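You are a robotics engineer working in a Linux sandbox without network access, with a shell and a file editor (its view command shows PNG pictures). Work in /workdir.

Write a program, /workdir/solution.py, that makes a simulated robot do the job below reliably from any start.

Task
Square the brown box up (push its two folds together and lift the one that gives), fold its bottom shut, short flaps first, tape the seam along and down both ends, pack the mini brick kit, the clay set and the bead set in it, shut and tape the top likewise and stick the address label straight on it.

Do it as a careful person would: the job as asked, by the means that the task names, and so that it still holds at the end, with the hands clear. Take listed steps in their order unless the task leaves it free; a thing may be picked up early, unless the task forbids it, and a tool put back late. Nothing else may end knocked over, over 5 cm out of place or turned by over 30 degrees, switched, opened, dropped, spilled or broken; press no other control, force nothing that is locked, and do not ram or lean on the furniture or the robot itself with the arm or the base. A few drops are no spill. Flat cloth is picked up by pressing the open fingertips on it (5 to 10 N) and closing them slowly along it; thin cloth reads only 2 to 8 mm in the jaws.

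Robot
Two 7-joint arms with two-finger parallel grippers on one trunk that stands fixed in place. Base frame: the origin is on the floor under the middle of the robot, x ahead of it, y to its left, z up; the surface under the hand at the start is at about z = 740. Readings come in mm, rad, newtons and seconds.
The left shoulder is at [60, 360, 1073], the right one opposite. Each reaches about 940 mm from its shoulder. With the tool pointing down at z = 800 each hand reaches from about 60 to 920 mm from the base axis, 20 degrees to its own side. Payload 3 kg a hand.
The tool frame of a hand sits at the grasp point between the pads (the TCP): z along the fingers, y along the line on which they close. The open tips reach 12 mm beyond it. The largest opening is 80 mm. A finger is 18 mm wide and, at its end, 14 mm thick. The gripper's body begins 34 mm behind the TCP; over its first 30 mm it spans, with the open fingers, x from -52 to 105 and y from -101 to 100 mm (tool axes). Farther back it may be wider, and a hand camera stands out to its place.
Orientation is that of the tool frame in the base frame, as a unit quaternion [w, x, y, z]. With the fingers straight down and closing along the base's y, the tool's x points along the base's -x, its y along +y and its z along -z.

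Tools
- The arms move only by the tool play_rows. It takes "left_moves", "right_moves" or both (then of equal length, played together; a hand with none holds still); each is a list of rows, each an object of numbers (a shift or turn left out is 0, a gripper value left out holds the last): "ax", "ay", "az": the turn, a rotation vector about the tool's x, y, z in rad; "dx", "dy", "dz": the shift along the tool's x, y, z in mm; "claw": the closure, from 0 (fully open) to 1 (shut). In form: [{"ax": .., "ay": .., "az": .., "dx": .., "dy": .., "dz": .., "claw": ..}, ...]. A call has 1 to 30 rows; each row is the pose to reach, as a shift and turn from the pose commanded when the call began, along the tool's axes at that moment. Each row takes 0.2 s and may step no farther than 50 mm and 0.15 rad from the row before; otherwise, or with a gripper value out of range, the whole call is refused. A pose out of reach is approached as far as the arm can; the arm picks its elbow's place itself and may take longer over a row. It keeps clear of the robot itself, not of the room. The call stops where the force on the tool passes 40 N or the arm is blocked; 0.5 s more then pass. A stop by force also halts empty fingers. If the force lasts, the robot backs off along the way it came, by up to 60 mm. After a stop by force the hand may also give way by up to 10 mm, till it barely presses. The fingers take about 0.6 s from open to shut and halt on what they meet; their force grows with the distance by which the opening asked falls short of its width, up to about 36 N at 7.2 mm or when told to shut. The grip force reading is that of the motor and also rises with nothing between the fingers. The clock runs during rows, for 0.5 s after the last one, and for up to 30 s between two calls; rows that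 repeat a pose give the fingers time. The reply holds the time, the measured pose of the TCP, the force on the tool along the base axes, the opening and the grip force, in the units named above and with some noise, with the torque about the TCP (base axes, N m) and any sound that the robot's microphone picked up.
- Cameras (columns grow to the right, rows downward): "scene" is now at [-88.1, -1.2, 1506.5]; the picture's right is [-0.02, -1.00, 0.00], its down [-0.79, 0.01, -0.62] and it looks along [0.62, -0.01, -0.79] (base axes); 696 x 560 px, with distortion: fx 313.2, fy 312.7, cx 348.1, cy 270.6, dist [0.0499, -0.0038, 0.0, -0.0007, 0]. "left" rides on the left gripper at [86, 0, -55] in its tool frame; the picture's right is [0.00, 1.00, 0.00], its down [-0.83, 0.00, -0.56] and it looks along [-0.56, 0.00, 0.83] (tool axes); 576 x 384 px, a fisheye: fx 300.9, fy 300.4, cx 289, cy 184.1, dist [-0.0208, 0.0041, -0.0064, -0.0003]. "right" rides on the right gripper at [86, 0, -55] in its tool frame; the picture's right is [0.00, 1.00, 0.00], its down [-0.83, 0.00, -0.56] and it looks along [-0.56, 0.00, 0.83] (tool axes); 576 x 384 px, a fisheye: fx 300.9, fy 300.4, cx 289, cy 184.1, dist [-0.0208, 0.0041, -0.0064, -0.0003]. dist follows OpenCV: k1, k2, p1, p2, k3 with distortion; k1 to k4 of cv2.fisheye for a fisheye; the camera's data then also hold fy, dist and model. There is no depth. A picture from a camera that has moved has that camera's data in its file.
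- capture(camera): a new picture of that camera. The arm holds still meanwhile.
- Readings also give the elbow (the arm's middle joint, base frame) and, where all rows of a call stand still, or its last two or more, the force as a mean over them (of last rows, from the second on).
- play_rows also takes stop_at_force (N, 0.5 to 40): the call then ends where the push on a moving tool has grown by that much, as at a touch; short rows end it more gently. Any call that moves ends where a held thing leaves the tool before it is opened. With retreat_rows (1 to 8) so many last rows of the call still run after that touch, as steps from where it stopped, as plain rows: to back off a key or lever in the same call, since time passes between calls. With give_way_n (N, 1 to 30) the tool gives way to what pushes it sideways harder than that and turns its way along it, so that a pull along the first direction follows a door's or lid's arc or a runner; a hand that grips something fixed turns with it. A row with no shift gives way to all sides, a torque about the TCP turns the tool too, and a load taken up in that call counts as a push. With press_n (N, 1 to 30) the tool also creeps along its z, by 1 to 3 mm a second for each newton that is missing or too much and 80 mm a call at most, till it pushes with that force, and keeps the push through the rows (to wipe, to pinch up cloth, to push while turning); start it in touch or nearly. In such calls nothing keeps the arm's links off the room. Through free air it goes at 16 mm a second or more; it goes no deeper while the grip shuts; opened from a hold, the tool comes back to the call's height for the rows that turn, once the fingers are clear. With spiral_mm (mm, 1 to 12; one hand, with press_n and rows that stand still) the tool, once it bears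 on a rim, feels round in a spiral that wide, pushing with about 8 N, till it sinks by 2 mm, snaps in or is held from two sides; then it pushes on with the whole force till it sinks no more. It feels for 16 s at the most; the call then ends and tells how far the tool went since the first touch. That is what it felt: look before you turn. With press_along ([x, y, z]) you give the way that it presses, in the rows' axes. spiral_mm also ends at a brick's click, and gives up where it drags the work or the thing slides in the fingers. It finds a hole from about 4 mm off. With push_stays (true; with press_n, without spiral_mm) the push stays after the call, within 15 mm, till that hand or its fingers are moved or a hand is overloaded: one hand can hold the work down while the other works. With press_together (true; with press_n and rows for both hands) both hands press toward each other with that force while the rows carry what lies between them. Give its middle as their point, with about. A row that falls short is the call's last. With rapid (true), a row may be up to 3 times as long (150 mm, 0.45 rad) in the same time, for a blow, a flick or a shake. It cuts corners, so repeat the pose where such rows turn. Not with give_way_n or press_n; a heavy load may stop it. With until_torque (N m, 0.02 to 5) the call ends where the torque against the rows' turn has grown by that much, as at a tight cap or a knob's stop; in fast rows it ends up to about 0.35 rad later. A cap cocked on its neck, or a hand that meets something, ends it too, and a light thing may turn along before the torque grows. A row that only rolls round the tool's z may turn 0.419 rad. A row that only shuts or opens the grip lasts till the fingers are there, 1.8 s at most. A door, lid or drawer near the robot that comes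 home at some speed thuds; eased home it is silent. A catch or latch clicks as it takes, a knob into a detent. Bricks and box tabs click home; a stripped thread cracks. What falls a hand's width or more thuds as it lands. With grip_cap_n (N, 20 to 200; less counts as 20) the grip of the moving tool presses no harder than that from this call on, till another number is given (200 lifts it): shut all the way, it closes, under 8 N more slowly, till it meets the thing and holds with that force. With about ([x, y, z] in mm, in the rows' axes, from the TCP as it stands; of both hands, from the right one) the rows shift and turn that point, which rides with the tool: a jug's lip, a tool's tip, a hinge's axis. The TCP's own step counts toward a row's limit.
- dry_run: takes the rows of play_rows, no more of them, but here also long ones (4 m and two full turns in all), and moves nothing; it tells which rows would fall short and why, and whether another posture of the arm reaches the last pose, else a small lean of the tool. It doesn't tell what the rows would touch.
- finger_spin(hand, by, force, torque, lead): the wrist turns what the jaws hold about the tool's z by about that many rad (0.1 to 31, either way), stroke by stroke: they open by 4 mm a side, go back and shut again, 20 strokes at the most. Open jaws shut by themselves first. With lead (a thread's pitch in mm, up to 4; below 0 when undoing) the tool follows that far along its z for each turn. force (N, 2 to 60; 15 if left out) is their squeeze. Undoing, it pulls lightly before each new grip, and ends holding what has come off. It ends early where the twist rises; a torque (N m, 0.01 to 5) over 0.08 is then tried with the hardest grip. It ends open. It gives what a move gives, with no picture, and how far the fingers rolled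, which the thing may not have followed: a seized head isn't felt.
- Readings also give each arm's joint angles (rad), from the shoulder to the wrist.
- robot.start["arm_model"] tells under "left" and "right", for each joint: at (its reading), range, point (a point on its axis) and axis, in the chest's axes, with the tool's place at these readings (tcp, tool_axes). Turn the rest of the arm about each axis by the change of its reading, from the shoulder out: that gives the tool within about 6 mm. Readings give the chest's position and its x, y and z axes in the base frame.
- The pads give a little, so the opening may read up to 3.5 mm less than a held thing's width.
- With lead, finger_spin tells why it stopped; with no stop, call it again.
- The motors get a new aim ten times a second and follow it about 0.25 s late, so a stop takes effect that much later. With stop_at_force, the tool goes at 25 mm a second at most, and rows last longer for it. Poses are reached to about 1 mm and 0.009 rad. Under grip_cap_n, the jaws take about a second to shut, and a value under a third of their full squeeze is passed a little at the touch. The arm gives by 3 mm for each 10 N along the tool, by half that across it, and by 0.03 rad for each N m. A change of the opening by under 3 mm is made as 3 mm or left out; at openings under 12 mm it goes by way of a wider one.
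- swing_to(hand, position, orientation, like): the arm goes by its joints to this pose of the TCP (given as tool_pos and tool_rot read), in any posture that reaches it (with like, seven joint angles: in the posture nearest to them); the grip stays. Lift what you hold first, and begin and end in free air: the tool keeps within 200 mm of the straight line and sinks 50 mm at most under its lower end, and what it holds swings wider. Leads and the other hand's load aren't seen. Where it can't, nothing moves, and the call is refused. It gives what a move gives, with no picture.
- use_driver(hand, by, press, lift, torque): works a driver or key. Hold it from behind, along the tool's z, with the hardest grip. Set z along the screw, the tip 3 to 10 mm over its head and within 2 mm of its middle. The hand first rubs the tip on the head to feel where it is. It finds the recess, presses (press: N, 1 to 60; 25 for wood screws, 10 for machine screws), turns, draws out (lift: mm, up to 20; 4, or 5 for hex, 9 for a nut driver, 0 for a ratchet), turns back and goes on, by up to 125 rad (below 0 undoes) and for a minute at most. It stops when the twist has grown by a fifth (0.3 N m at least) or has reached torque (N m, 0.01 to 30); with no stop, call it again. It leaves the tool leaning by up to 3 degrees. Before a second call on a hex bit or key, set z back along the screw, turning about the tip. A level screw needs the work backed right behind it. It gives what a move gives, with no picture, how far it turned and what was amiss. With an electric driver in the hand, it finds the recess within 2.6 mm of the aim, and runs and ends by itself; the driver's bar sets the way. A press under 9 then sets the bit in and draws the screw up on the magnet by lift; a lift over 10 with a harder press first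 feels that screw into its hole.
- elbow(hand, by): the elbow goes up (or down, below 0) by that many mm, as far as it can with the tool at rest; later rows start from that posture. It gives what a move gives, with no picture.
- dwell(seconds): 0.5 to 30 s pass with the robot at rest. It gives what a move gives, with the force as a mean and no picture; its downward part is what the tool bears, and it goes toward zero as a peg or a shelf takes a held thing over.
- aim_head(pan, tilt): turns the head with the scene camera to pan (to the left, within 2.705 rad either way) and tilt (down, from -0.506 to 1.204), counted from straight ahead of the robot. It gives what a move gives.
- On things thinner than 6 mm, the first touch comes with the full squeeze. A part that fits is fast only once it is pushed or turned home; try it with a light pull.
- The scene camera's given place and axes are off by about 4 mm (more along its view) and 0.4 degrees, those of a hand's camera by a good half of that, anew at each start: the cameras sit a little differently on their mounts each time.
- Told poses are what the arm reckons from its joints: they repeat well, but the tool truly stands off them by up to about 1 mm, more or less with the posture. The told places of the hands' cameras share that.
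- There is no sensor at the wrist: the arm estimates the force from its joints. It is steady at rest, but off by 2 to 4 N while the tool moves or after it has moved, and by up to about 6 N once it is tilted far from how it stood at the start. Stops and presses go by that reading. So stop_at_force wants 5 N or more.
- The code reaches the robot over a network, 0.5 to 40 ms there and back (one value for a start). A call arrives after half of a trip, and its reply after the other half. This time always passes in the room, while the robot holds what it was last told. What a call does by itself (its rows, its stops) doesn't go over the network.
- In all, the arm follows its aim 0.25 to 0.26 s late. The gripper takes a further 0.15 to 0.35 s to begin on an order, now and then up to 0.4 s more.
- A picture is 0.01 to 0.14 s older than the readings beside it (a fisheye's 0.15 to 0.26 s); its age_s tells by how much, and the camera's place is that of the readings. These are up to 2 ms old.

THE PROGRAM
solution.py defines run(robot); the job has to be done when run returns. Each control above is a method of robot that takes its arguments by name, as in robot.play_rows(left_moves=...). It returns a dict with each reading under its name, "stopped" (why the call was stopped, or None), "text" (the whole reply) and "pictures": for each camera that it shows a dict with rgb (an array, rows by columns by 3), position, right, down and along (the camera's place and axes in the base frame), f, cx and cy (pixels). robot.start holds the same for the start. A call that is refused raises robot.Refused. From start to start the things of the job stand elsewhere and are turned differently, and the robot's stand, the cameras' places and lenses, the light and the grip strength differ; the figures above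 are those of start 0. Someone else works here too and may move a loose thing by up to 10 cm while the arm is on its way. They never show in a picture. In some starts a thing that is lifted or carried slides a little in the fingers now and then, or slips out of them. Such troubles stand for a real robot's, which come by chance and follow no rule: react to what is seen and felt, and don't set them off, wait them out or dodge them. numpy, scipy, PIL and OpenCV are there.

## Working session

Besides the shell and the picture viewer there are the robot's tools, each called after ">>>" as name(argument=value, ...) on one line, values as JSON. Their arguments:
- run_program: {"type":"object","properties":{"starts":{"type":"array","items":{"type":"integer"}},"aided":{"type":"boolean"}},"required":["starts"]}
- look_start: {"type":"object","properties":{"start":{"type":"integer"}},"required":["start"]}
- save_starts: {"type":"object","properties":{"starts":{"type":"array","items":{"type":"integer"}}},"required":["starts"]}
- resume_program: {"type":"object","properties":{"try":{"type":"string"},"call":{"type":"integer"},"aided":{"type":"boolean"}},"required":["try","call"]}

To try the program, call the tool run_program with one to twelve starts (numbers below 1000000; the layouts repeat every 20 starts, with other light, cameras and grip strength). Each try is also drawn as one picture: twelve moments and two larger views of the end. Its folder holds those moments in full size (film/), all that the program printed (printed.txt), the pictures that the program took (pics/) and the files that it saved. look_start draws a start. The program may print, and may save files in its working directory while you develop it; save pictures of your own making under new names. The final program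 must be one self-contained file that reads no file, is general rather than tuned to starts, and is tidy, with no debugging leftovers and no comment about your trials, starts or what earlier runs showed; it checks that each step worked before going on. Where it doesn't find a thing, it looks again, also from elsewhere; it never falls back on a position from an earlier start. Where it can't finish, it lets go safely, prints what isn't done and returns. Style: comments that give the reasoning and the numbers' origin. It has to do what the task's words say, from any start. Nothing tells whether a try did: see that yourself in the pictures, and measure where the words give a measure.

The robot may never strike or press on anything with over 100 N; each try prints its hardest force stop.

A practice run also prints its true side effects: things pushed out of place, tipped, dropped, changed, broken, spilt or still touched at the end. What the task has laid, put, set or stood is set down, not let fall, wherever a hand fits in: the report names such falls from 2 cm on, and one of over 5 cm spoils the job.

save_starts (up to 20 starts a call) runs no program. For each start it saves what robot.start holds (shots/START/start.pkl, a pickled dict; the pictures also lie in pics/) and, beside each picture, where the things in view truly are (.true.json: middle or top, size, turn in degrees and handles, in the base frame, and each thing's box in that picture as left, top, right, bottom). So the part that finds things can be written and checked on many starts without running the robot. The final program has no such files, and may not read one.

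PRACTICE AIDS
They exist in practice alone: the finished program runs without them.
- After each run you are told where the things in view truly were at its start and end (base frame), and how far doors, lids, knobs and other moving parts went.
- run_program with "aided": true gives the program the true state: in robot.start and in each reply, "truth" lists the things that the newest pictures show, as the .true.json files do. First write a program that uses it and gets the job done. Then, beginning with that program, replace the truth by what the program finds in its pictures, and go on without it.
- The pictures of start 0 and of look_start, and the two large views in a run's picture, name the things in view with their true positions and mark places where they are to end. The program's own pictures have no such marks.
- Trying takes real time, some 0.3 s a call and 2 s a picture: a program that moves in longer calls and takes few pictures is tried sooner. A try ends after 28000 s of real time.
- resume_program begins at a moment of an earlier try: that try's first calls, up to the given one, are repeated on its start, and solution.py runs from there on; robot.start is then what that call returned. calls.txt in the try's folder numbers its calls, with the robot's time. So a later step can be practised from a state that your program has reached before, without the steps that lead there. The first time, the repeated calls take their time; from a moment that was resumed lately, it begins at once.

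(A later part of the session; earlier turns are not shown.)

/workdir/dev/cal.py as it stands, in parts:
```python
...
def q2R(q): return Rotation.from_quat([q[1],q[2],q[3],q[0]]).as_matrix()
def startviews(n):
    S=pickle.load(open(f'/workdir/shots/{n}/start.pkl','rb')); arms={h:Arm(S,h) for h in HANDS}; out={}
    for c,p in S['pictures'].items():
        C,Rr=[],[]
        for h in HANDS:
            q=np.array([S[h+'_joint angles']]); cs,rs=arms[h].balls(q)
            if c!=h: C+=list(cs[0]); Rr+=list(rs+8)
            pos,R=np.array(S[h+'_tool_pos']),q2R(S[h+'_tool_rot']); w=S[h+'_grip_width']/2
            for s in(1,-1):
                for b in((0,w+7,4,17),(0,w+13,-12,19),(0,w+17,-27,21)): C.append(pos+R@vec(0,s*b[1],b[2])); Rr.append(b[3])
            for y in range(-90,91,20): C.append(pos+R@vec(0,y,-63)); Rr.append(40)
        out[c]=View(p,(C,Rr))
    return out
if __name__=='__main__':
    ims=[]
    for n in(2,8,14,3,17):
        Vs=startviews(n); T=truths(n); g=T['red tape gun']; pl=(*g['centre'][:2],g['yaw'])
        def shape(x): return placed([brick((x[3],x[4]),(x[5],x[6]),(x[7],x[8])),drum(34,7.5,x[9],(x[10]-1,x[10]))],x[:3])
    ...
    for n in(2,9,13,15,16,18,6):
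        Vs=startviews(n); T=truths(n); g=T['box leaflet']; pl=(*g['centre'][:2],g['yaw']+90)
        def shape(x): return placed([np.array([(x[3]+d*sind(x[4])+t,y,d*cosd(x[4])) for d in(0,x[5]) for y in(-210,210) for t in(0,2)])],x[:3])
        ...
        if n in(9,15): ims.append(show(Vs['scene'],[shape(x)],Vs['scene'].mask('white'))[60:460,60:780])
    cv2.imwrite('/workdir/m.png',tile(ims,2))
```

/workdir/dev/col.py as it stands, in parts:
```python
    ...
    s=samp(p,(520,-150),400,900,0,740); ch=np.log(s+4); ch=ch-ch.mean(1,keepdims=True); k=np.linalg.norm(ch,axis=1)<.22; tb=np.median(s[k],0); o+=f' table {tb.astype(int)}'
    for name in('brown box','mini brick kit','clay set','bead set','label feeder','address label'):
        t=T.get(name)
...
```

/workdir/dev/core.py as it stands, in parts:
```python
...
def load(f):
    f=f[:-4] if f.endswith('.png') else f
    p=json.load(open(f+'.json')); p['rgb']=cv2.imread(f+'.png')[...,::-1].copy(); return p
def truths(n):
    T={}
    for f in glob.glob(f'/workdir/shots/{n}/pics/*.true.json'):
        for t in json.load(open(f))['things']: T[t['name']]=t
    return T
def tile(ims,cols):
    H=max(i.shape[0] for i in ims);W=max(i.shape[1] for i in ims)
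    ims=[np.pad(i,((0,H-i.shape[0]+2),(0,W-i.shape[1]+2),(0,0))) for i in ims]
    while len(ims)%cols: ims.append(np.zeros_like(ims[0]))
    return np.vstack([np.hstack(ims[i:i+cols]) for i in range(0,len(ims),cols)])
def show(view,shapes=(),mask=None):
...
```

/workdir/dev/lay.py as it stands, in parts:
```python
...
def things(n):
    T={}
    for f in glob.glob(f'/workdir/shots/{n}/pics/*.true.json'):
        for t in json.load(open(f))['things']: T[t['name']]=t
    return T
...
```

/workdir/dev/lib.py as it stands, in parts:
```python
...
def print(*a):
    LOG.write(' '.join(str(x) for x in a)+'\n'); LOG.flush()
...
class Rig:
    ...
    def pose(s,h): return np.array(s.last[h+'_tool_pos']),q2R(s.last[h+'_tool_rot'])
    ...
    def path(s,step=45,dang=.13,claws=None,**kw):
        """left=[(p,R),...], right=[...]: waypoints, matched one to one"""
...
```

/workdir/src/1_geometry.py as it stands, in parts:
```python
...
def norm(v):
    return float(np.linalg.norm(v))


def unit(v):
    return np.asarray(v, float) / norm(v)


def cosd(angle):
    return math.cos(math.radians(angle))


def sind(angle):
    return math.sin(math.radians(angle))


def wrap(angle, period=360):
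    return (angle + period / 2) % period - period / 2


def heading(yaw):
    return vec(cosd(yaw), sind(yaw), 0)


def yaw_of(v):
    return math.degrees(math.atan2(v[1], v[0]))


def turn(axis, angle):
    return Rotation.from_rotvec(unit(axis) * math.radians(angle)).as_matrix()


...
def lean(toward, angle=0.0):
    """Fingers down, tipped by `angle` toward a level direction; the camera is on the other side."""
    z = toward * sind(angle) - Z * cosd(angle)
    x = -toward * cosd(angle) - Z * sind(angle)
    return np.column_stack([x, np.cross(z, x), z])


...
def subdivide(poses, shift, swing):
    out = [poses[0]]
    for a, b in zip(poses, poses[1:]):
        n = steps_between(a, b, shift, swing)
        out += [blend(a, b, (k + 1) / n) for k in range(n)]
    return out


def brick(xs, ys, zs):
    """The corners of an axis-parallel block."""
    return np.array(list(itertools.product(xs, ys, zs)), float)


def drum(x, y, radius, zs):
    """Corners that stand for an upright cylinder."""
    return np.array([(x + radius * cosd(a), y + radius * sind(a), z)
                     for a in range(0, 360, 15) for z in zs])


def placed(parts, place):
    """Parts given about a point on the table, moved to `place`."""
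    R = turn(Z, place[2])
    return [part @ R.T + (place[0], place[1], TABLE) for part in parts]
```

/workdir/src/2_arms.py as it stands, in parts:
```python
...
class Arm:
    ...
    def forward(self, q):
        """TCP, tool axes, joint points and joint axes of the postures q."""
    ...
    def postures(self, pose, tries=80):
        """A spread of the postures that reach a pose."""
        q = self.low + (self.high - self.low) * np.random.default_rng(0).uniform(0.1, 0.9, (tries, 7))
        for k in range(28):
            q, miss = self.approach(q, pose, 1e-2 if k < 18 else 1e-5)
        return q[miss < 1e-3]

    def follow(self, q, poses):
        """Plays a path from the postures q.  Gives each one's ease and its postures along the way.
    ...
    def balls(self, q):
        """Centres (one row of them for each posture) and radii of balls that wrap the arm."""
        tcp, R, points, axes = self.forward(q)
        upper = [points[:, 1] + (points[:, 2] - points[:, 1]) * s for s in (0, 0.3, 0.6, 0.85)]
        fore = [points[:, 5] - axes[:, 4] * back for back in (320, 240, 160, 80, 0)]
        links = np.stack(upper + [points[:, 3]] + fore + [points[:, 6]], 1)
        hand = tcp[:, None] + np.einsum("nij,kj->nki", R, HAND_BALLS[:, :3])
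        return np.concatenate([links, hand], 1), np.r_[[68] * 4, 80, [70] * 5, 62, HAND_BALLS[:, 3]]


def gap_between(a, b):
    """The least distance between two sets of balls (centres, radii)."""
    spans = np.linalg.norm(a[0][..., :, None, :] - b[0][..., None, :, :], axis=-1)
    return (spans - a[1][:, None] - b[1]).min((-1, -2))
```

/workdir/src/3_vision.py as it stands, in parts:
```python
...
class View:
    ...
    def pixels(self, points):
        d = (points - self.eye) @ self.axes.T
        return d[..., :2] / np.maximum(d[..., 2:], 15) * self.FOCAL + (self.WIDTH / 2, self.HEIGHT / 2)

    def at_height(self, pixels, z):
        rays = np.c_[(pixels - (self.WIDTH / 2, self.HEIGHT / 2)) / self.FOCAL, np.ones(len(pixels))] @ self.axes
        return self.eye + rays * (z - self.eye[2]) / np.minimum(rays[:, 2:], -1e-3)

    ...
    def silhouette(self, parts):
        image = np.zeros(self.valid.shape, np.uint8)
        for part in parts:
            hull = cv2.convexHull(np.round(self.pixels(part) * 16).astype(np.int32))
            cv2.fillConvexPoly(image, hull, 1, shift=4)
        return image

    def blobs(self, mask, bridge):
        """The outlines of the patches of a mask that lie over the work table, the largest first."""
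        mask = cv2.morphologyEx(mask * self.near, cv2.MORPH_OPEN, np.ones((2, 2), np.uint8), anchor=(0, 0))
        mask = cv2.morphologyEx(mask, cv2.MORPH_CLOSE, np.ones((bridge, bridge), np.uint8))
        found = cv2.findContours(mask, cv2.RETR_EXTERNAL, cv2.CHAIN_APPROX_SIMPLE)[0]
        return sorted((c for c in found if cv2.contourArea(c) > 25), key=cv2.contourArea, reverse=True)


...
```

```bash
cd /workdir/src && python3 - <<'EOF'
s=open('2_arms.py').read()
s=s.replace("""        links = np.stack(upper + [points[:, 3]] + fore + [points[:, 6]], 1)
""","""        links = np.stack(upper + [points[:, 3]] + fore + [points[:, 6], points[:, 6] - axes[:, 6] * 50], 1)
""").replace("[70] * 5, 62, HAND","[70] * 5, 62, 50, HAND")
s+='''def hand_points(opening):
    """Points (tool axes) that cover the fingers, the gripper's body, its camera and the wrist."""
    inner = opening / 2
    ring = np.array([(cosd(a), sind(a), 0) for a in range(0, 360, 30)])
    return np.vstack([
        brick((-9, 9), (-inner - 14, -inner, inner, inner + 14), (12, -5)),
        brick((-10, 10), (-inner - 25, inner + 25), (-25,)),
        brick((-25, 25), np.linspace(-101, 101, 7), (-37, -70, -105)),
        brick((-52,), (-16, 16), (-45, -85)),
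        brick((50, 75, 105), (-12, 12), (-50, -80)),
        ring * 70 - Z * 130, ring * 62 - Z * 200, ring * 62 - Z * 270])


'''
open('2_arms.py','w').write(s)
EOF
cat > 4_things.py <<'EOF'
# ---------------------------------------------------------------------------------- the things
SETS = {"brick kit": ("green", 170, 56, 40), "clay set": ("blue", 150, 52, 40), "bead set": ("purple", 130, 40, 34)}
LABEL_LENGTH, LABEL_WIDTH, FEEDER_HEIGHT = 114, 76, 75

# The tape gun lies on its side, x from the handle to the roller.
GUN_RED = [brick((-153, -25), (-26, -9), (14, 46)), drum(34, 7.5, 36, (54, 55))]
GUN_BODY = [brick((-153, -20), (-28, -6), (0, 47)), drum(34, 7.5, 55, (0, 58)), brick((60, 154), (-63, -15), (0, 56))]
GUN_GRIP, GUN_ROLLER, ROLLER_RADIUS = vec(-45, -17, 29), vec(141.5, -50.5, 29), 12

# The box: half its outer length, width and height, the board, and the flaps' length.
HALF_LONG, HALF_WIDE, HALF_HIGH, BOARD, FLAP = 123.5, 88.5, 52.75, 3.5, 86
SHORT_HINGE, LONG_HINGE = 47, 51  # heights of the flaps' creases over the box's middle
FLAT_LONG, FLAT_WIDE = 205, 137   # half the outline of the box as it comes


class Thing:
    """Something that lies on the table: `shape` is what shows in its colour, `body` what is in the way."""

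    def __init__(self, name, colour, shape, body=None):
        self.name, self.colour, self.shape, self.body = name, colour, shape, body or shape
        self.place = None

    def masks(self, views, place):
        """Its colour in each view.  Print leaves holes in that, so a one-piece thing's patch is filled out."""
        masks = []
        for view in views:
            mask = view.mask(self.colour)
            if len(self.shape) == 1:
                expected = view.silhouette(placed(self.shape, place))
                size = 2 * round(math.sqrt(expected.sum()) / 8) + 3
                count, patches = cv2.connectedComponents(mask * cv2.dilate(expected, np.ones((size, size))))
                inside = np.bincount(patches[expected > 0], minlength=count)
                whole = np.bincount(patches.ravel(), minlength=count)
                own = ((inside > 0.4 * whole) & (whole > 0.01 * expected.sum()) & (np.arange(count) > 0))[patches]
                mask = np.zeros_like(mask)
                if own.any():
                    cv2.fillConvexPoly(mask, cv2.convexHull(cv2.findNonZero(own.astype(np.uint8))), 1)
            masks.append(mask)
        return masks

    def guesses(self, views):
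        """Places where a patch of its colour has about its size."""
        part = self.shape[0]
        size, middle = np.ptp(part, axis=0), part.mean(0)
        for view in views:
            for blob in view.blobs(view.mask(self.colour), 5)[:5]:
                ground = view.at_height(blob[:, 0].astype(float), TABLE + middle[2])
                centre, sides, angle = cv2.minAreaRect(ground[:, :2].astype(np.float32))
                along = angle + 90 * (sides[1] > sides[0])
                if 0.55 * size[0] < max(sides) < size[0] + size[2] + 45 and min(sides) < size[1] + size[2] + 45:
                    for yaw in (along, along + 180)[:len(self.shape)]:
                        yield (*(centre - (turn(Z, yaw) @ middle)[:2]), yaw)

    def find(self, views):
        """Looks where it was last seen, and else everywhere.  Tells whether it was found."""
        best, tried = (0.45, None), []
        for guess in itertools.chain([] if self.place is None else [self.place], self.guesses(views)):
            if any(norm(np.subtract(guess, other)) < 12 for other in tried):
                continue
            tried.append(guess)
            place = guess
            for reaches in ((14, 10, 6), (6, 4, 4)):
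                place, match, doubt = fit(views, self.masks(views, place), lambda x: placed(self.shape, x),
                                          place, (25, 25, 20), reaches)
            if match > best[0] and doubt.max() < 6:
                best = (match, place)
            if best[0] > 0.8:
                break
        if best[1] is not None:
            self.place = best[1]
        return best[1] is not None


def set_of(name):
    colour, length, width, height = SETS[name]
    return Thing(name, colour, [brick((-length / 2, length / 2), (-width / 2, width / 2), (0, height))])


class Label(Thing):
    """The address label on its feeder; x points from the feeder's back to the label's free end."""

    def __init__(self):
        sheet = brick((-LABEL_LENGTH / 2, LABEL_LENGTH / 2), (-LABEL_WIDTH / 2, LABEL_WIDTH / 2),
                      (FEEDER_HEIGHT - 0.2, FEEDER_HEIGHT))
        super().__init__("address label", "white", [sheet], [brick((-86, 57), (-60, 60), (0, FEEDER_HEIGHT + 1))])

    def guesses(self, views):
        """Only white that lies on black is the label; its free end faces the robot."""
        for x, y, yaw in super().guesses(views):
            place = (x, y, 180 + wrap(yaw, 180))
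            frame = [brick((-80, 25), (-55, 55), (FEEDER_HEIGHT,))]
            for view in views:
                rim = view.silhouette(placed(frame, place)) * view.valid * (1 - view.silhouette(placed(self.shape, place)))
                if (rim * view.mask("black")).sum() > 0.3 * rim.sum() > 0:
                    yield place
                    break


class Leaflet(Thing):
    """An A3 board that leans back by 27 degrees; its place is the middle of its foot."""

    def __init__(self):
        board = np.array([(up * sind(27) + t, y, up * cosd(27)) for up in (0, 297) for y in (-210, 210) for t in (0, 2)])
        steps = [brick((z * math.tan(math.radians(27)), 195), (-210, 210), (0, z + 15)) for z in range(0, 260, 15)]
        super().__init__("leaflet", "white", [board], steps)

    def guesses(self, views):
        for view in views:
            for blob in view.blobs(view.mask("white"), 7)[:4]:
                ground = view.at_height(blob[:, 0].astype(float), TABLE)
                foot = ground[ground[:, 0] < ground[:, 0].min() + 110]
                if 620 < foot[:, 0].min() and 250 < np.ptp(foot[:, 1]) < 520:
                    yield foot[:, 0].min() + 20, (foot[:, 1].min() + foot[:, 1].max()) / 2, 0.0


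def table_edge(view):
    """The table's near edge, where the picture turns from dark to light: a point on it and its inward normal."""
    light = (view.hsv[..., 2] > 0.68) * 2.0 - 1
    along = np.arange(-450, 451, 10.0)[:, None]
    best = (-np.inf, None, None)
    for yaw, x in itertools.product(range(-25, 26), range(150, 450, 4)):
        inward, point = heading(yaw), vec(x, -150, TABLE)
        line = point + along * np.cross(Z, inward)
        sides = view.pixels(np.stack([line + inward * d for d in (5, 20, 45, -5, -12, -20)])).astype(int)
        rows, columns = sides[..., 1].clip(0, view.HEIGHT - 1), sides[..., 0].clip(0, view.WIDTH - 1)
        level = light[rows, columns] * view.valid[rows, columns].all(0)
        contrast = level[:3].sum() - level[3:].sum()
        if contrast > best[0]:
            best = (contrast, point, inward)
    return best[1:]


class Box:
    """The squared box.  `u` is its long axis (to the left), `v` the level one across it (away from the robot).

    `tilt` is its turn about u: 0 upright, 90 lying with the top flaps away from the robot, 180 on its
    top flaps.  `flaps` holds how far each flap is folded in: bottom then top, of each the short ones
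    (+u, -u) and the long ones (+v, -v when upright).
    """

    def __init__(self, place, tilt, flaps=(0,) * 8, skew=0.0):
        self.place, self.tilt, self.flaps, self.skew = np.array(place, float), tilt, np.array(flaps, float), skew
        self.u = heading(place[2])
        self.v = np.cross(self.u, Z)
        height = {0: HALF_HIGH, 90: HALF_WIDE, 180: LONG_HINGE + FLAP - 1}[tilt]
        self.centre = vec(place[0], place[1], TABLE + height)
        self.top = self.centre + Z * HALF_HIGH
        self.axes = turn(self.u, tilt) @ np.column_stack([self.v, self.u, Z])

    def moved(self, place, tilt=None):
        return Box(place, self.tilt if tilt is None else tilt, self.flaps, self.skew)

    def parts(self):
        """The walls as one block, and the flaps."""
        parts = [brick((-HALF_WIDE, HALF_WIDE), (-HALF_LONG, HALF_LONG), (-50.5, 50.5))]
        sides = ((Y, HALF_LONG, SHORT_HINGE, 82), (-Y, HALF_LONG, SHORT_HINGE, 82),
                 (X, HALF_WIDE, LONG_HINGE, 120), (-X, HALF_WIDE, LONG_HINGE, 120))
        for angle, (up, (out, reach, hinge, half)) in zip(self.flaps, itertools.product((-Z, Z), sides)):
            along = up * cosd(angle) - out * sind(angle)
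            side = np.cross(out, up)
            board = brick((0, FLAP), (-half, half), (-BOARD / 2, BOARD / 2))
            parts.append(out * (reach - BOARD / 2) + up * hinge + board @ [along, side, np.cross(along, side)])
        shear = np.eye(3) + np.outer(Y, X) * math.tan(math.radians(self.skew))
        return [self.centre + part @ (self.axes @ shear).T for part in parts]

    def refit(self, views, spread=8.0, loose=4.0):
        """The box as the views show it, and how well it matches.  `loose` is the doubt in the flaps' angles."""
        def box(x):
            return Box(x[:3], self.tilt, x[4:], x[3])

        masks = [cv2.morphologyEx(view.mask("brown"), cv2.MORPH_CLOSE, np.ones((3, 3), np.uint8)) for view in views]
        x, match, doubt = fit(views, masks, lambda x: box(x).parts(), np.r_[self.place, self.skew, self.flaps],
                              np.r_[spread, spread, spread / 2, 2.0, np.broadcast_to(loose, 8)])
        return box(x), match * (doubt[:3].max() < 3)


class Obstacles:
    """Upright blocks that stand on the table, and the table itself."""

    def __init__(self, things):
        rows = [(*thing.place, *part.min(0), *part.max(0), part.shape[0] > 8) for thing in things for part in thing.body]
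        rows = np.array(rows, float).reshape(-1, 10)
        self.origin, self.cos, self.sin = rows[:, :2], np.cos(np.radians(rows[:, 2])), np.sin(np.radians(rows[:, 2]))
        self.middle, self.half = (rows[:, 3:6] + rows[:, 6:9]) / 2, (rows[:, 6:9] - rows[:, 3:6]) / 2
        self.rounding = rows[:, 9] * self.half[:, 0]  # a drum is a block rounded by its radius

    def room(self, points):
        """The least distance from the points to any block; below 0 inside one."""
        dx, dy = (points[:, None, k] - self.origin[:, k] for k in (0, 1))
        x = np.abs(dx * self.cos + dy * self.sin - self.middle[:, 0]) - self.half[:, 0] + self.rounding
        y = np.abs(dy * self.cos - dx * self.sin - self.middle[:, 1]) - self.half[:, 1] + self.rounding
        side = np.hypot(np.maximum(x, 0), np.maximum(y, 0)) + np.minimum(np.maximum(x, y), 0) - self.rounding
        over = points[:, None, 2] - TABLE - self.middle[:, 2] - self.half[:, 2]
        return float(np.min(np.hypot(np.maximum(side, 0), np.maximum(over, 0)) + np.minimum(np.maximum(side, over), 0),
                            initial=500))


def swept(poses, points):
    """Where the points of a hand come along a path."""
    return np.vstack([p + points @ R.T for p, R in subdivide(poses, 25, 0.2)])


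def edge_points(parts, spacing=30):
    """Points along the edges of blocks with eight corners."""
    pairs = [(a, a | bit) for a in range(8) for bit in (1, 2, 4) if not a & bit]
    return np.vstack([np.linspace(part[a], part[b], 2 + int(norm(part[b] - part[a]) / spacing))
                      for part in parts for a, b in pairs])


EOF
cd .. && sed -i 's/def startviews(n):/def startviews(n):\n    BASES=[vec(60,y,z) for y in(360,-360) for z in(780,870,960)]/; s/C,Rr=\[\],\[\]/C,Rr=list(BASES),[100]*6/' dev/cal.py && cat > dev/t1.py <<'EOF'
exec(open('/workdir/dev/cal.py').read().split("if __name__")[0])
import time
ims=[]; L={}
for n in range(20):
    t0=time.time(); Vs=startviews(n); T=truths(n); vs=list(Vs.values()); o=f'{n:2d}'
    th={'brown box':Thing('flat','brown',[brick((-205,205),(-137,137),(0,9))]),'mini brick kit':set_of('brick kit'),'clay set':set_of('clay set'),'bead set':set_of('bead set'),'address label':Label(),'red tape gun':Thing('gun','red',GUN_RED,GUN_BODY),'box leaflet':Leaflet()}
    for k,t in th.items():
        ok=t.find(vs); g=T.get(k)
        if not ok: o+=f' | {k[-5:]} NONE'; continue
        if g is None: o+=f' | ({t.place[0]:.0f},{t.place[1]:.0f},{t.place[2]:.0f})'; continue
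        c=vec(*g['centre'][:2],g['yaw'])
        if k=='brown box': c[:2]+=85*heading(c[2])[:2]
        if k=='box leaflet': c[2]+=90; c[:2]-=92*heading(c[2])[:2]
        if k=='address label': c[2]+=90
        e=t.place-c; o+=f' | {e[0]:4.1f} {e[1]:4.1f} {wrap(e[2],180):4.1f}'
    e=table_edge(Vs['scene']); print(o,f'edge {e[0][0]:.0f} {yaw_of(e[1]):.0f}',f'{time.time()-t0:.1f}s'); L[n]=({t.name:t.place for t in th.values()},e)
    im=show(Vs['scene'],[placed(t.shape,t.place) for t in th.values() if t.place is not None]); p=Vs['scene'].pixels(np.array([e[0]+s*500*np.cross(Z,e[1]) for s in(1,-1)])).astype(int); cv2.line(im,tuple(p[0].tolist()),tuple(p[1].tolist()),(0,0,255)); ims.append(im[120:400,230:630])
pickle.dump(L,open('/workdir/dev/layouts.pkl','wb')); cv2.imwrite('/workdir/m.png',tile(ims,4))
EOF
python3 dev/t1.py
```

```text
 0 |  3.1 -2.1  0.6 |  2.3  0.0  0.4 |  3.2  1.9 -0.7 |  4.1  0.0 -0.0 |  1.3 -2.2  0.4 | (482,-591,11) | (783,-259,1) edge 266 0 1.0s
 1 |  0.3 -4.2  0.7 | 12.6  2.2 -0.7 | -0.2 -3.5 -0.4 | -0.2 -4.0  0.0 | -0.3 -3.3 -0.0 |  1.1 -2.8  0.8 | aflet NONE edge 274 0 0.8s
 2 | -0.1 -1.1  0.2 | -1.8 -0.2  0.3 | -1.4 -1.3  0.0 | -1.3  0.9 -0.1 | -2.7 -0.6  0.0 |  8.7 17.7 -0.4 | aflet NONE edge 322 0 0.8s
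 3 | 22.9 -0.6  0.6 | k kit NONE | -1.3 -0.4 -0.1 | -3.1 -2.8  0.4 | -2.8 -1.1 -0.3 | -3.1  2.7  0.4 | aflet NONE edge 286 1 0.9s
 4 |  1.5 -1.9  0.0 |  1.9 -3.4 -0.5 |  1.6 -2.5 -0.2 | -0.2 -1.0 -0.4 |  0.4 -1.4  0.4 | -1.0  5.4  0.2 | aflet NONE edge 374 0 0.8s
 5 |  4.2 -2.3 -0.3 |  4.4  4.4 -0.2 |  6.2  4.3 -1.5 |  1.9 -2.5 -0.0 |  4.0  4.4 -2.7 | (596,-581,21) | aflet NONE edge 322 0 0.7s
 6 | 12.2 -1.2  0.7 |  9.7  1.5 -1.2 |  8.0  5.1  0.5 | -3.6 -0.2 -1.2 | label NONE | e gun NONE | -4.9  2.2 -0.0 edge 226 1 0.9s
 7 | -1.9 -0.4  0.4 |  4.4  5.6  0.1 |  1.3  0.6 -3.2 | -1.8  0.2  0.4 | -1.4  1.6 -0.9 | (480,-589,11) | aflet NONE edge 270 0 0.7s
 8 |  1.8  2.3  1.0 |  1.2  5.8 -0.1 |  0.6  5.3 -0.5 |  2.3  0.3  0.3 |  2.2  6.3 -2.2 | -0.3  0.8  0.2 | (852,-220,1) edge 318 0 0.7s
 9 |  2.2 -4.0  0.6 |  5.0  2.4  0.5 | -2.0 -2.6  0.0 |  2.3 -2.3 -0.6 | label NONE | (501,-484,360) |  2.4 -4.1 -0.4 edge 274 0 0.7s
10 |  1.6 -3.6  0.5 | -0.7 -1.8 -4.2 |  0.6  1.1  0.4 | -1.9  0.2  1.4 | label NONE | (527,-538,1) | aflet NONE edge 310 0 0.6s
11 | -0.3 -2.6  0.4 | -0.2  1.5 -0.3 | -1.9 -0.7  1.6 | -0.6  0.0  0.6 | -0.9 -0.5 -0.6 | (587,-576,-3) | aflet NONE edge 266 0 0.9s
12 | -1.7  2.0 -0.5 |  1.4 -0.1 -0.0 |  2.0  1.3  0.1 | -2.4  0.3 -0.7 |  3.3 -4.5  6.2 | -3.6  5.1  1.5 |  0.0  2.0 -1.1 edge 266 0 0.7s
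13 |  0.2 -1.8  0.8 |  0.9  1.1 -0.8 | -1.1 -0.3  0.5 | -0.9 -0.1  0.6 | -0.1 -0.1 -1.1 | (481,-493,11) |  1.5  2.9  0.1 edge 270 0 0.7s
14 |  2.6 -2.1  0.2 | k kit NONE |  1.5 -0.7  0.2 |  2.7  0.6 -0.8 |  1.7  0.6  0.2 |  2.1  1.1  0.7 | aflet NONE edge 322 0 0.9s
15 | -1.0 -4.8 -0.1 |  1.7 10.2 -0.0 | -1.5  8.8 -1.8 |  0.0 -4.4 -0.1 | label NONE | (266,-559,192) |  5.7 -3.0  2.5 edge 218 1 0.7s
16 | -1.1 -0.8  0.6 | -3.1  2.6  0.2 | -2.7 -1.4  0.3 | -1.7  1.5  0.8 | label NONE | (542,-506,19) | -1.6  0.4 -0.3 edge 266 0 0.7s
17 |  4.6 -4.4  0.6 |  5.1 -2.0 -0.4 |  3.8 -1.2 -0.2 |  0.1 -2.1  0.7 | label NONE |  4.6 -0.7  0.4 | (829,-294,-4) edge 318 0 0.8s
18 | -0.4 -0.0 -0.5 | -0.8  0.9 -0.6 | -2.1  0.6  0.2 |  2.4 -0.2  0.4 | label NONE | (463,-606,26) |  0.3 -0.4  0.7 edge 214 0 0.6s
19 |  1.6 -3.6 -0.7 |  3.4 10.2  0.6 |  2.6 -2.3 -0.4 |  3.6 -2.5  0.5 |  4.3 -1.3  0.6 |  0.1  1.9  0.9 | aflet NONE edge 322 0 0.9s
```

View /workdir/m.png

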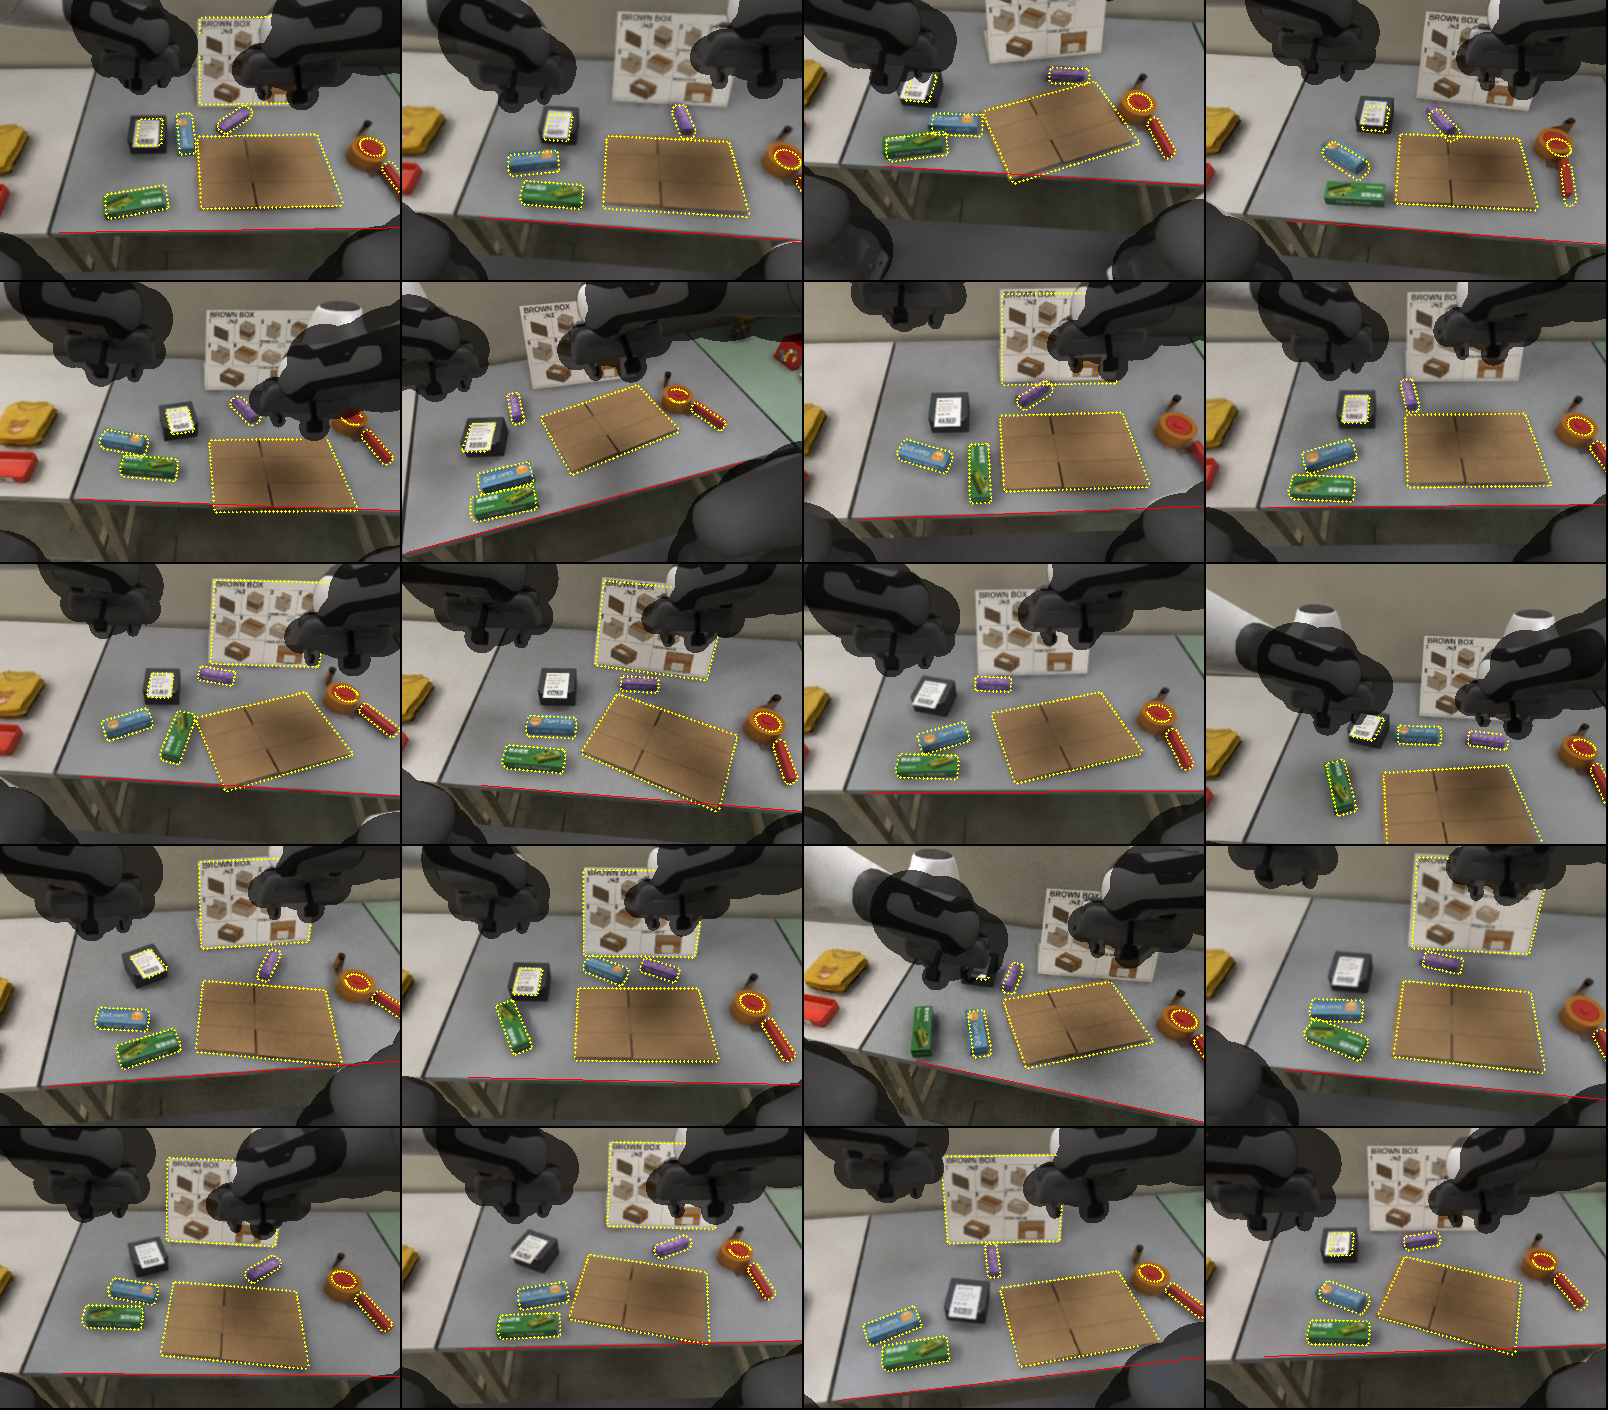

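```bash
cd /workdir/src && cat > 5_paths.py <<'EOF'
# ---------------------------------------------------------------------------------- the paths
# Each function gives poses, most of them for both hands as {hand: [pose, ...]}.  The planner checks
# the very poses that are played later.
TOE, HEEL = vec(-9, 0, 12), vec(9, 0, 12)  # the fingertips' edges away from the camera and on its side
SIDES = {"left": 1, "right": -1}           # the left hand takes the box's +u end and its near side
HOME = {"left": (vec(490, 120, 1120), lean(X, -20)), "right": (vec(500, -440, 1120), lean(X, -20))}


def both(poses):
    """From a list of {hand: pose} to {hand: list of poses}."""
    return {hand: [pose[hand] for pose in poses] for hand in poses[0]}


def folds(place, angle, squeeze, raised=0.0):
    """Fingers at the two folds of the flat box at `place`, as it opens to a parallelogram of `angle`.

    The right fold rises straight up and the left one is pushed under it, so that the hands and the
    box keep to the patch of table that the flat box covered.
    """
    u = heading(place[2])
    left = vec(place[0], place[1], TABLE + 2) + u * (FLAT_LONG - min(170 * (1 - cosd(angle)), 130))
    span = 240 + 170 * cosd(angle) + 2 * BOARD * sind(angle) - squeeze
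    right = left - u * math.sqrt(span ** 2 - raised ** 2) + Z * (raised + max(0, 177 * sind(angle) - 14))
    tip = float(np.interp(angle, (35, 75), (0, 25)))  # keeps the gripper's body off the rising wall
    return {"left": put(left + Z * 18 * sind(tip), lean(-u, tip), TOE), "right": put(right, lean(u), TOE)}


def at_folds(place, gap, height):
    u = heading(place[2])
    return {hand: put(vec(place[0], place[1], TABLE + 2 + height) + s * u * (FLAT_LONG + gap), lean(-s * u), TOE)
            for hand, s in SIDES.items()}


def opened(place):
    """Where `folds` leaves the box."""
    centre = vec(place[0], place[1], 0) + heading(place[2]) * (FLAT_LONG - 130 - HALF_LONG)
    return Box((centre[0], centre[1], place[2]), 90)


def overfold(box):
    """The right hand's body rides on the top corner and shears the lying box over to 135 degrees."""
    foot = vec(box.place[0], box.place[1], TABLE) - box.u * (HALF_LONG - BOARD)
    return [(foot + box.u * (2.5 * tip - 13) + Z * float(np.interp(tip, (0, 25, 40), (139, 135, 126))), lean(box.u, -tip))
            for tip in range(0, 41, 5)]


class Carry:
    """The box between the fingertips of both hands, on its way from one place and tilt to another.

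    The hands lean in by 43 degrees, the least that keeps their bodies off the end walls, and roll with
    the box about its long axis.  `spot` is the point of the end wall that they hold (across, along the
    tube): as high as it can be at both ends of the way, which keeps the hands above the other things.
    """

    SPOTS = {(90, 180): (-35, -15), (180, 90): (-35, -15), (90, 0): (-45, 26), (0, 0): (0, 22), (180, 180): (0, -18)}
    CLAW = 0.62

    def __init__(self, box, goal, roll):
        self.box, self.goal, self.roll = box, goal, roll
        self.spot = self.SPOTS[box.tilt, goal.tilt]
        # Turning, the flaps' corners sweep a circle of 163 mm, which has to pass over the feeder.
        self.lift = TABLE + 255 if box.tilt != goal.tilt else box.centre[2] + 85

    def hands(self, share, gap, rise=0.0, height=None):
        """Both hands when that share of the way is done, `gap` off the walls."""
        centre = self.box.centre + (self.goal.centre - self.box.centre) * share
        centre[2] = (centre[2] if height is None else height) + rise
        u = heading(self.box.place[2] + (self.goal.place[2] - self.box.place[2]) * share)
        tilt = (self.goal.tilt - self.box.tilt) * share
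        point = centre + turn(u, self.box.tilt + tilt) @ (np.cross(u, Z) * self.spot[0] + Z * self.spot[1])
        return {hand: put(point + s * u * (HALF_LONG + gap), turn(u, self.roll + tilt) @ lean(-s * u, 43), TOE)
                for hand, s in SIDES.items()}

    def arrive(self):
        return [self.hands(0, 45, 110), self.hands(0, 16, 25), self.hands(0, 8)]

    def travel(self, gap):
        return [self.hands(share, gap, height=self.lift) for share in np.linspace(0, 1, 7)] + [self.hands(1, gap, 12)]

    def leave(self):
        return [self.hands(1, 12), self.hands(1, 18, 25), self.hands(1, 45, 110)]

    def whole(self):
        return both(self.arrive() + self.travel(0) + self.leave())


def on_flap(angle, radius, thickness=BOARD / 2):
    """(inward, up) from a flap's crease to a point on its outer face, when it is folded in by `angle`."""
    return radius * sind(angle) - thickness * cosd(angle), radius * cosd(angle) + thickness * sind(angle)


def short_flaps(box, track):
    """Open hands, upright, whose inner fingers follow a track (inward, up) from the short flaps' creases."""
    crease = box.centre + Z * SHORT_HINGE
    return [{hand: put(crease + s * box.u * (HALF_LONG - BOARD / 2 - inward) + Z * up, lean(box.v), vec(0, -s * 54, 12))
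             for hand, s in SIDES.items()} for inward, up in track]


def long_flaps(box, track, tip=40, spot=TOE):
    """Hands on the near and the far side whose fingertips follow a track (inward, up) from the long flaps' creases."""
    crease = box.centre + Z * LONG_HINGE
    return [{hand: put(crease - s * box.v * (HALF_WIDE - BOARD / 2 - inward) + Z * up, lean(s * box.v, tip), spot)
             for hand, s in SIDES.items()} for inward, up in track]


def over_seam(box, angle, press=0.0):
    """The open left hand with one finger on the near flap and one past its edge, as the flap stands at `angle`.

    When the flap is down, the second finger lies on the far flap, so one hand holds both.  The hand
    leans to the near side by 35 degrees, under the right arm that will reach across for the taping.
    """
    crease = box.centre + Z * (LONG_HINGE - press) - box.v * (HALF_WIDE - BOARD / 2)
    inward, up = on_flap(angle, 86)
    across = box.v * sind(angle) + Z * cosd(angle)
    y = box.u * cosd(20) - across * sind(20)
    z = lean(box.v, 35)[:, 2]
    z = unit(z - y * (y @ z))
    return put(crease + box.v * inward + Z * up - box.u * 50, np.column_stack([np.cross(y, z), y, z]), HEEL)


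def beside_seam(box, height):
    """The left hand on the near flap, clear of the 60 mm wide gun that runs along the seam."""
    return put(box.top - box.v * 58 + box.u * 10 + Z * height, lean(box.v, 45), HEEL)


def gun_pose(box, grasp, along, up, pitch):
    """The hand that holds the gun with its roller's axis `along` the seam (from the middle) and `up` from the top.

    The gun runs from the +u end to the -u end.  `pitch` is the angle between its handle and that way;
    `grasp` is the pose of the hand in the gun's axes.
    """
    x, y = box.u * cosd(pitch) - Z * sind(pitch), box.u * sind(pitch) + Z * cosd(pitch)
    R = np.column_stack([x, y, np.cross(x, y)])
    return box.top - box.u * along + Z * up + R @ (grasp[0] - GUN_ROLLER), R @ grasp[1]


PLAIN_GRASP = (GUN_GRIP, lean(X))


def tape_sketch(box):
    """The gun's way, roughly: up the first end, along the seam, down the other end and away."""
    return [gun_pose(box, PLAIN_GRASP, *stop) for stop in (
        (-185, 90, 90), (-165, -50, 92), (-135, -50, 92), (-135, 0, 90), (-70, 12, 85), (123, 12, 42),
        (135, 0, 35), (135, -55, 30), (150, -55, 60), (170, 60, 55))]


EOF
cat > ../dev/maps.py <<'EOF'
exec(open('/workdir/dev/core.py').read())
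S=pickle.load(open('/workdir/shots/7/start.pkl','rb')); arms={h:Arm(S,h) for h in HANDS}
def cands(h,path,k=8):
    a=arms[h]; q=a.postures(path[0],48)
    if not len(q): return []
    e,Q=a.follow(q,path); return [(e[i],Q[:,i]) for i in np.argsort(-e)[:k]]
def ease(paths): return min((cands(h,p) or [(-1,0)])[0][0] for h,p in paths.items())
def tape(box):
    R=cands('right',tape_sketch(box),12); L=cands('left',[over_seam(box,90)],10); best=-1
    for e,Q in R:
        B=arms['right'].balls(Q); p,Rt,_,_=arms['right'].forward(Q); n=int(len(Q)*.4)
        end=p[:,None]+np.einsum('nij,kj->nki',Rt,np.array([[95,0,0],[50,0,0.]]))
        own=gap_between((B[0][:,:10],B[1][:10]),(end,np.array([22,22]))).min()
        for el,Ql in L:
            A=arms['left'].balls(Ql[-1:]); g=gap_between((B[0][:n],B[1]),A).min()
            best=max(best,min(e,el,own/150,g/200))
    return best
if __name__=='__main__':
  what=sys.argv[1]
  for psi in eval(sys.argv[2]):
    print(what,psi)
    for x in(400,440,480,520,560):
        o=f' {x}'
        for y in(-60,-120,-180,-240,-300):
            pl=(x,y,psi); D,U,Ly=Box(pl,180),Box(pl,0),Box(pl,90)
            if what=='W':
                fl=lambda b:min(ease(both(short_flaps(b,[(-20,120),(-8,55),(37,0)]))),ease(both(long_flaps(b,[(-50,110),(-6,55),(42,0)]))))
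                r=(tape(D),tape(U),fl(D),ease(both(Carry(D,Ly,70).arrive())))
            else: r=(ease(Carry(Ly,U,65).whole()),ease(both(Carry(Ly,D,-20).arrive())),ease(Carry(U,U,40).whole()))
            o+=' |'+' '.join(f'{max(0,int(v*100)):2d}' for v in r)
        print(o,flush=True)
EOF
cd ../dev; export OMP_NUM_THREADS=1; python3 maps.py W "(50,60,70,80)" > /tmp/s1.txt & python3 maps.py M "(60,70,80,90,100)" > /tmp/s2.txt; wait; cat /tmp/s1.txt /tmp/s2.txt
```

```text
W 50
 400 |15 20 12 10 |17 20  6  0 |20 20  0  0 |20 20  0  0 |20 20  2  0
 440 |20 20 20  0 |20 20 14  0 |20 20 10  0 |20 20 11  0 |19 20 12  0
 480 | 0 18 28  0 |20 20 23  0 |20 20 20  0 |20 20 21  0 |19 20 23  0
 520 | 0  0 37  0 | 0  0 36  0 | 0  0 33  0 | 0 11 32  0 | 0  1 30  0
 560 | 0  0 46  0 | 0  0 45  0 | 0  0 43  0 | 0  0 41  0 | 0  0  0  0
W 60
 400 |20 20 17 33 |20 20  8 44 |20 20  6 50 |19 20  6 21 |13 17  8  0
 440 |20 20 25 44 |20 20 18 47 |20 20 18  0 |18 20 17  0 |12 17 20  0
 480 | 0  0 31  0 | 0 18 30  0 | 7 20 29  0 | 8 19 28  0 | 0 16 31  0
 520 | 0  0 39  0 | 0  0 42  0 | 0  0 40  0 | 0  0 39  0 | 0  0 42  0
 560 | 0  0 47  0 | 0  0 50  0 | 0  0 50  0 | 0  0 50  0 | 0  0 36  0
W 70
 400 |20 20 21 50 |20 20 17 50 |18 20 14 50 |13 17 12 50 |11 14 14 50
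 440 | 0 12 32 50 |12 20 28 50 |17 20 25 50 |10 17 24 50 | 7 13 26 13
 480 | 0  0 37 50 | 0  0 38 50 | 0  0 36 46 | 0  8 35  8 | 0 11 37  0
 520 | 0  0 43 41 | 0  0 48  8 | 0  0 47  0 | 0  0 47  0 | 0  0 49  0
 560 | 0  0  0  0 | 0  0  0  0 | 0  0  0  0 | 0  0 12  0 | 0  0  0  0
W 80
 400 | 6 19 28 50 |16 20 24 50 |14 17 20 50 |12 14 19 50 |13 14 22 50
 440 | 0  0 37 50 | 0  3 35 50 | 0 17 32 50 | 4 14 30 50 | 7 15 33 50
 480 | 0  0 40 50 | 0  0 46 50 | 0  0 43 50 | 0  5 42 50 | 0  9 44 50
 520 | 0  0  0 50 | 0  0 29 50 | 0  0 45 50 | 0  0 47 46 | 0  0 48 11
 560 | 0  0  0 50 | 0  0  0 49 | 0  0  0 22 | 0  0  0  0 | 0  0  0  0
M 60
 400 | 0  0  3 | 0  0 10 | 0  0 19 | 0  3 30 | 0  0 41
 440 | 0  1 14 | 0  2 21 | 0  8 30 | 0  8 40 | 0  0 46
 480 | 0  9 25 | 0 10 32 | 0 13 41 | 0 15 47 | 0  4  7
 520 | 0 17 39 | 0 16 43 | 0 20 46 | 0 18  0 | 0 14  0
 560 | 0 29 45 | 0 22 14 | 0 26  0 | 0 19  0 | 0 25  0
M 70
 400 | 0  4 23 | 0  7 29 | 0  7 34 | 0  0 35 | 0  0 47
 440 | 0 12 35 | 0 15 41 | 0 12 45 | 0  0 47 | 0  8 50
 480 | 5 18 47 | 0 22 50 | 0 14 50 | 0 10 50 | 0 19 50
 520 |10 26 50 |11 27 50 | 6 15 50 | 0 22 50 | 0 29 45
 560 | 0 37 50 | 0 26 50 | 0 27 50 | 0 33 36 | 0 39  0
M 80
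 400 | 0 18 43 | 0 11 45 | 0  0 44 | 0  4 50 | 3 13 50
 440 | 0 25 50 | 0 11 50 | 0  8 50 | 0 14 50 |12 23 50
 480 |11 23 50 | 5 16 50 | 6 20 50 |11 25 50 |21 33 50
 520 |22 27 50 |18 28 50 |18 31 50 |21 36 50 |26 43 50
 560 |33 39 50 |29 40 50 |30 43 50 | 7 47 50 | 0 50 50
M 90
 400 | 0  7 50 | 0  7 50 | 0 12 50 | 7 18 50 |16 27 50
 440 | 7 18 50 | 5 18 50 | 8 23 50 |17 28 50 |26 37 50
 480 |19 30 50 |18 31 50 |19 35 50 |28 39 50 |35 48 50
 520 |31 42 50 |29 43 50 |31 47 50 |38 50 50 |44 50 50
 560 |42 50 50 |40 50 50 |40 50 50 |42 50 50 |47 50 50
M 100
 400 | 0 19 41 | 8 23 46 |14 28 50 |19 31 50 |26 40 50
 440 | 7 31 50 |15 32 50 |17 39 50 |22 42 50 |29 50 50
 480 |22 41 50 |22 47 50 |23 49 50 |26 50 50 |32 50 50
 520 |26 43 50 |30 50 50 |29 50 50 |31 50 50 |36 50 50
 560 |42 50 50 |38 50 50 |36 50 50 |37 50 50 | 0 50 50
```

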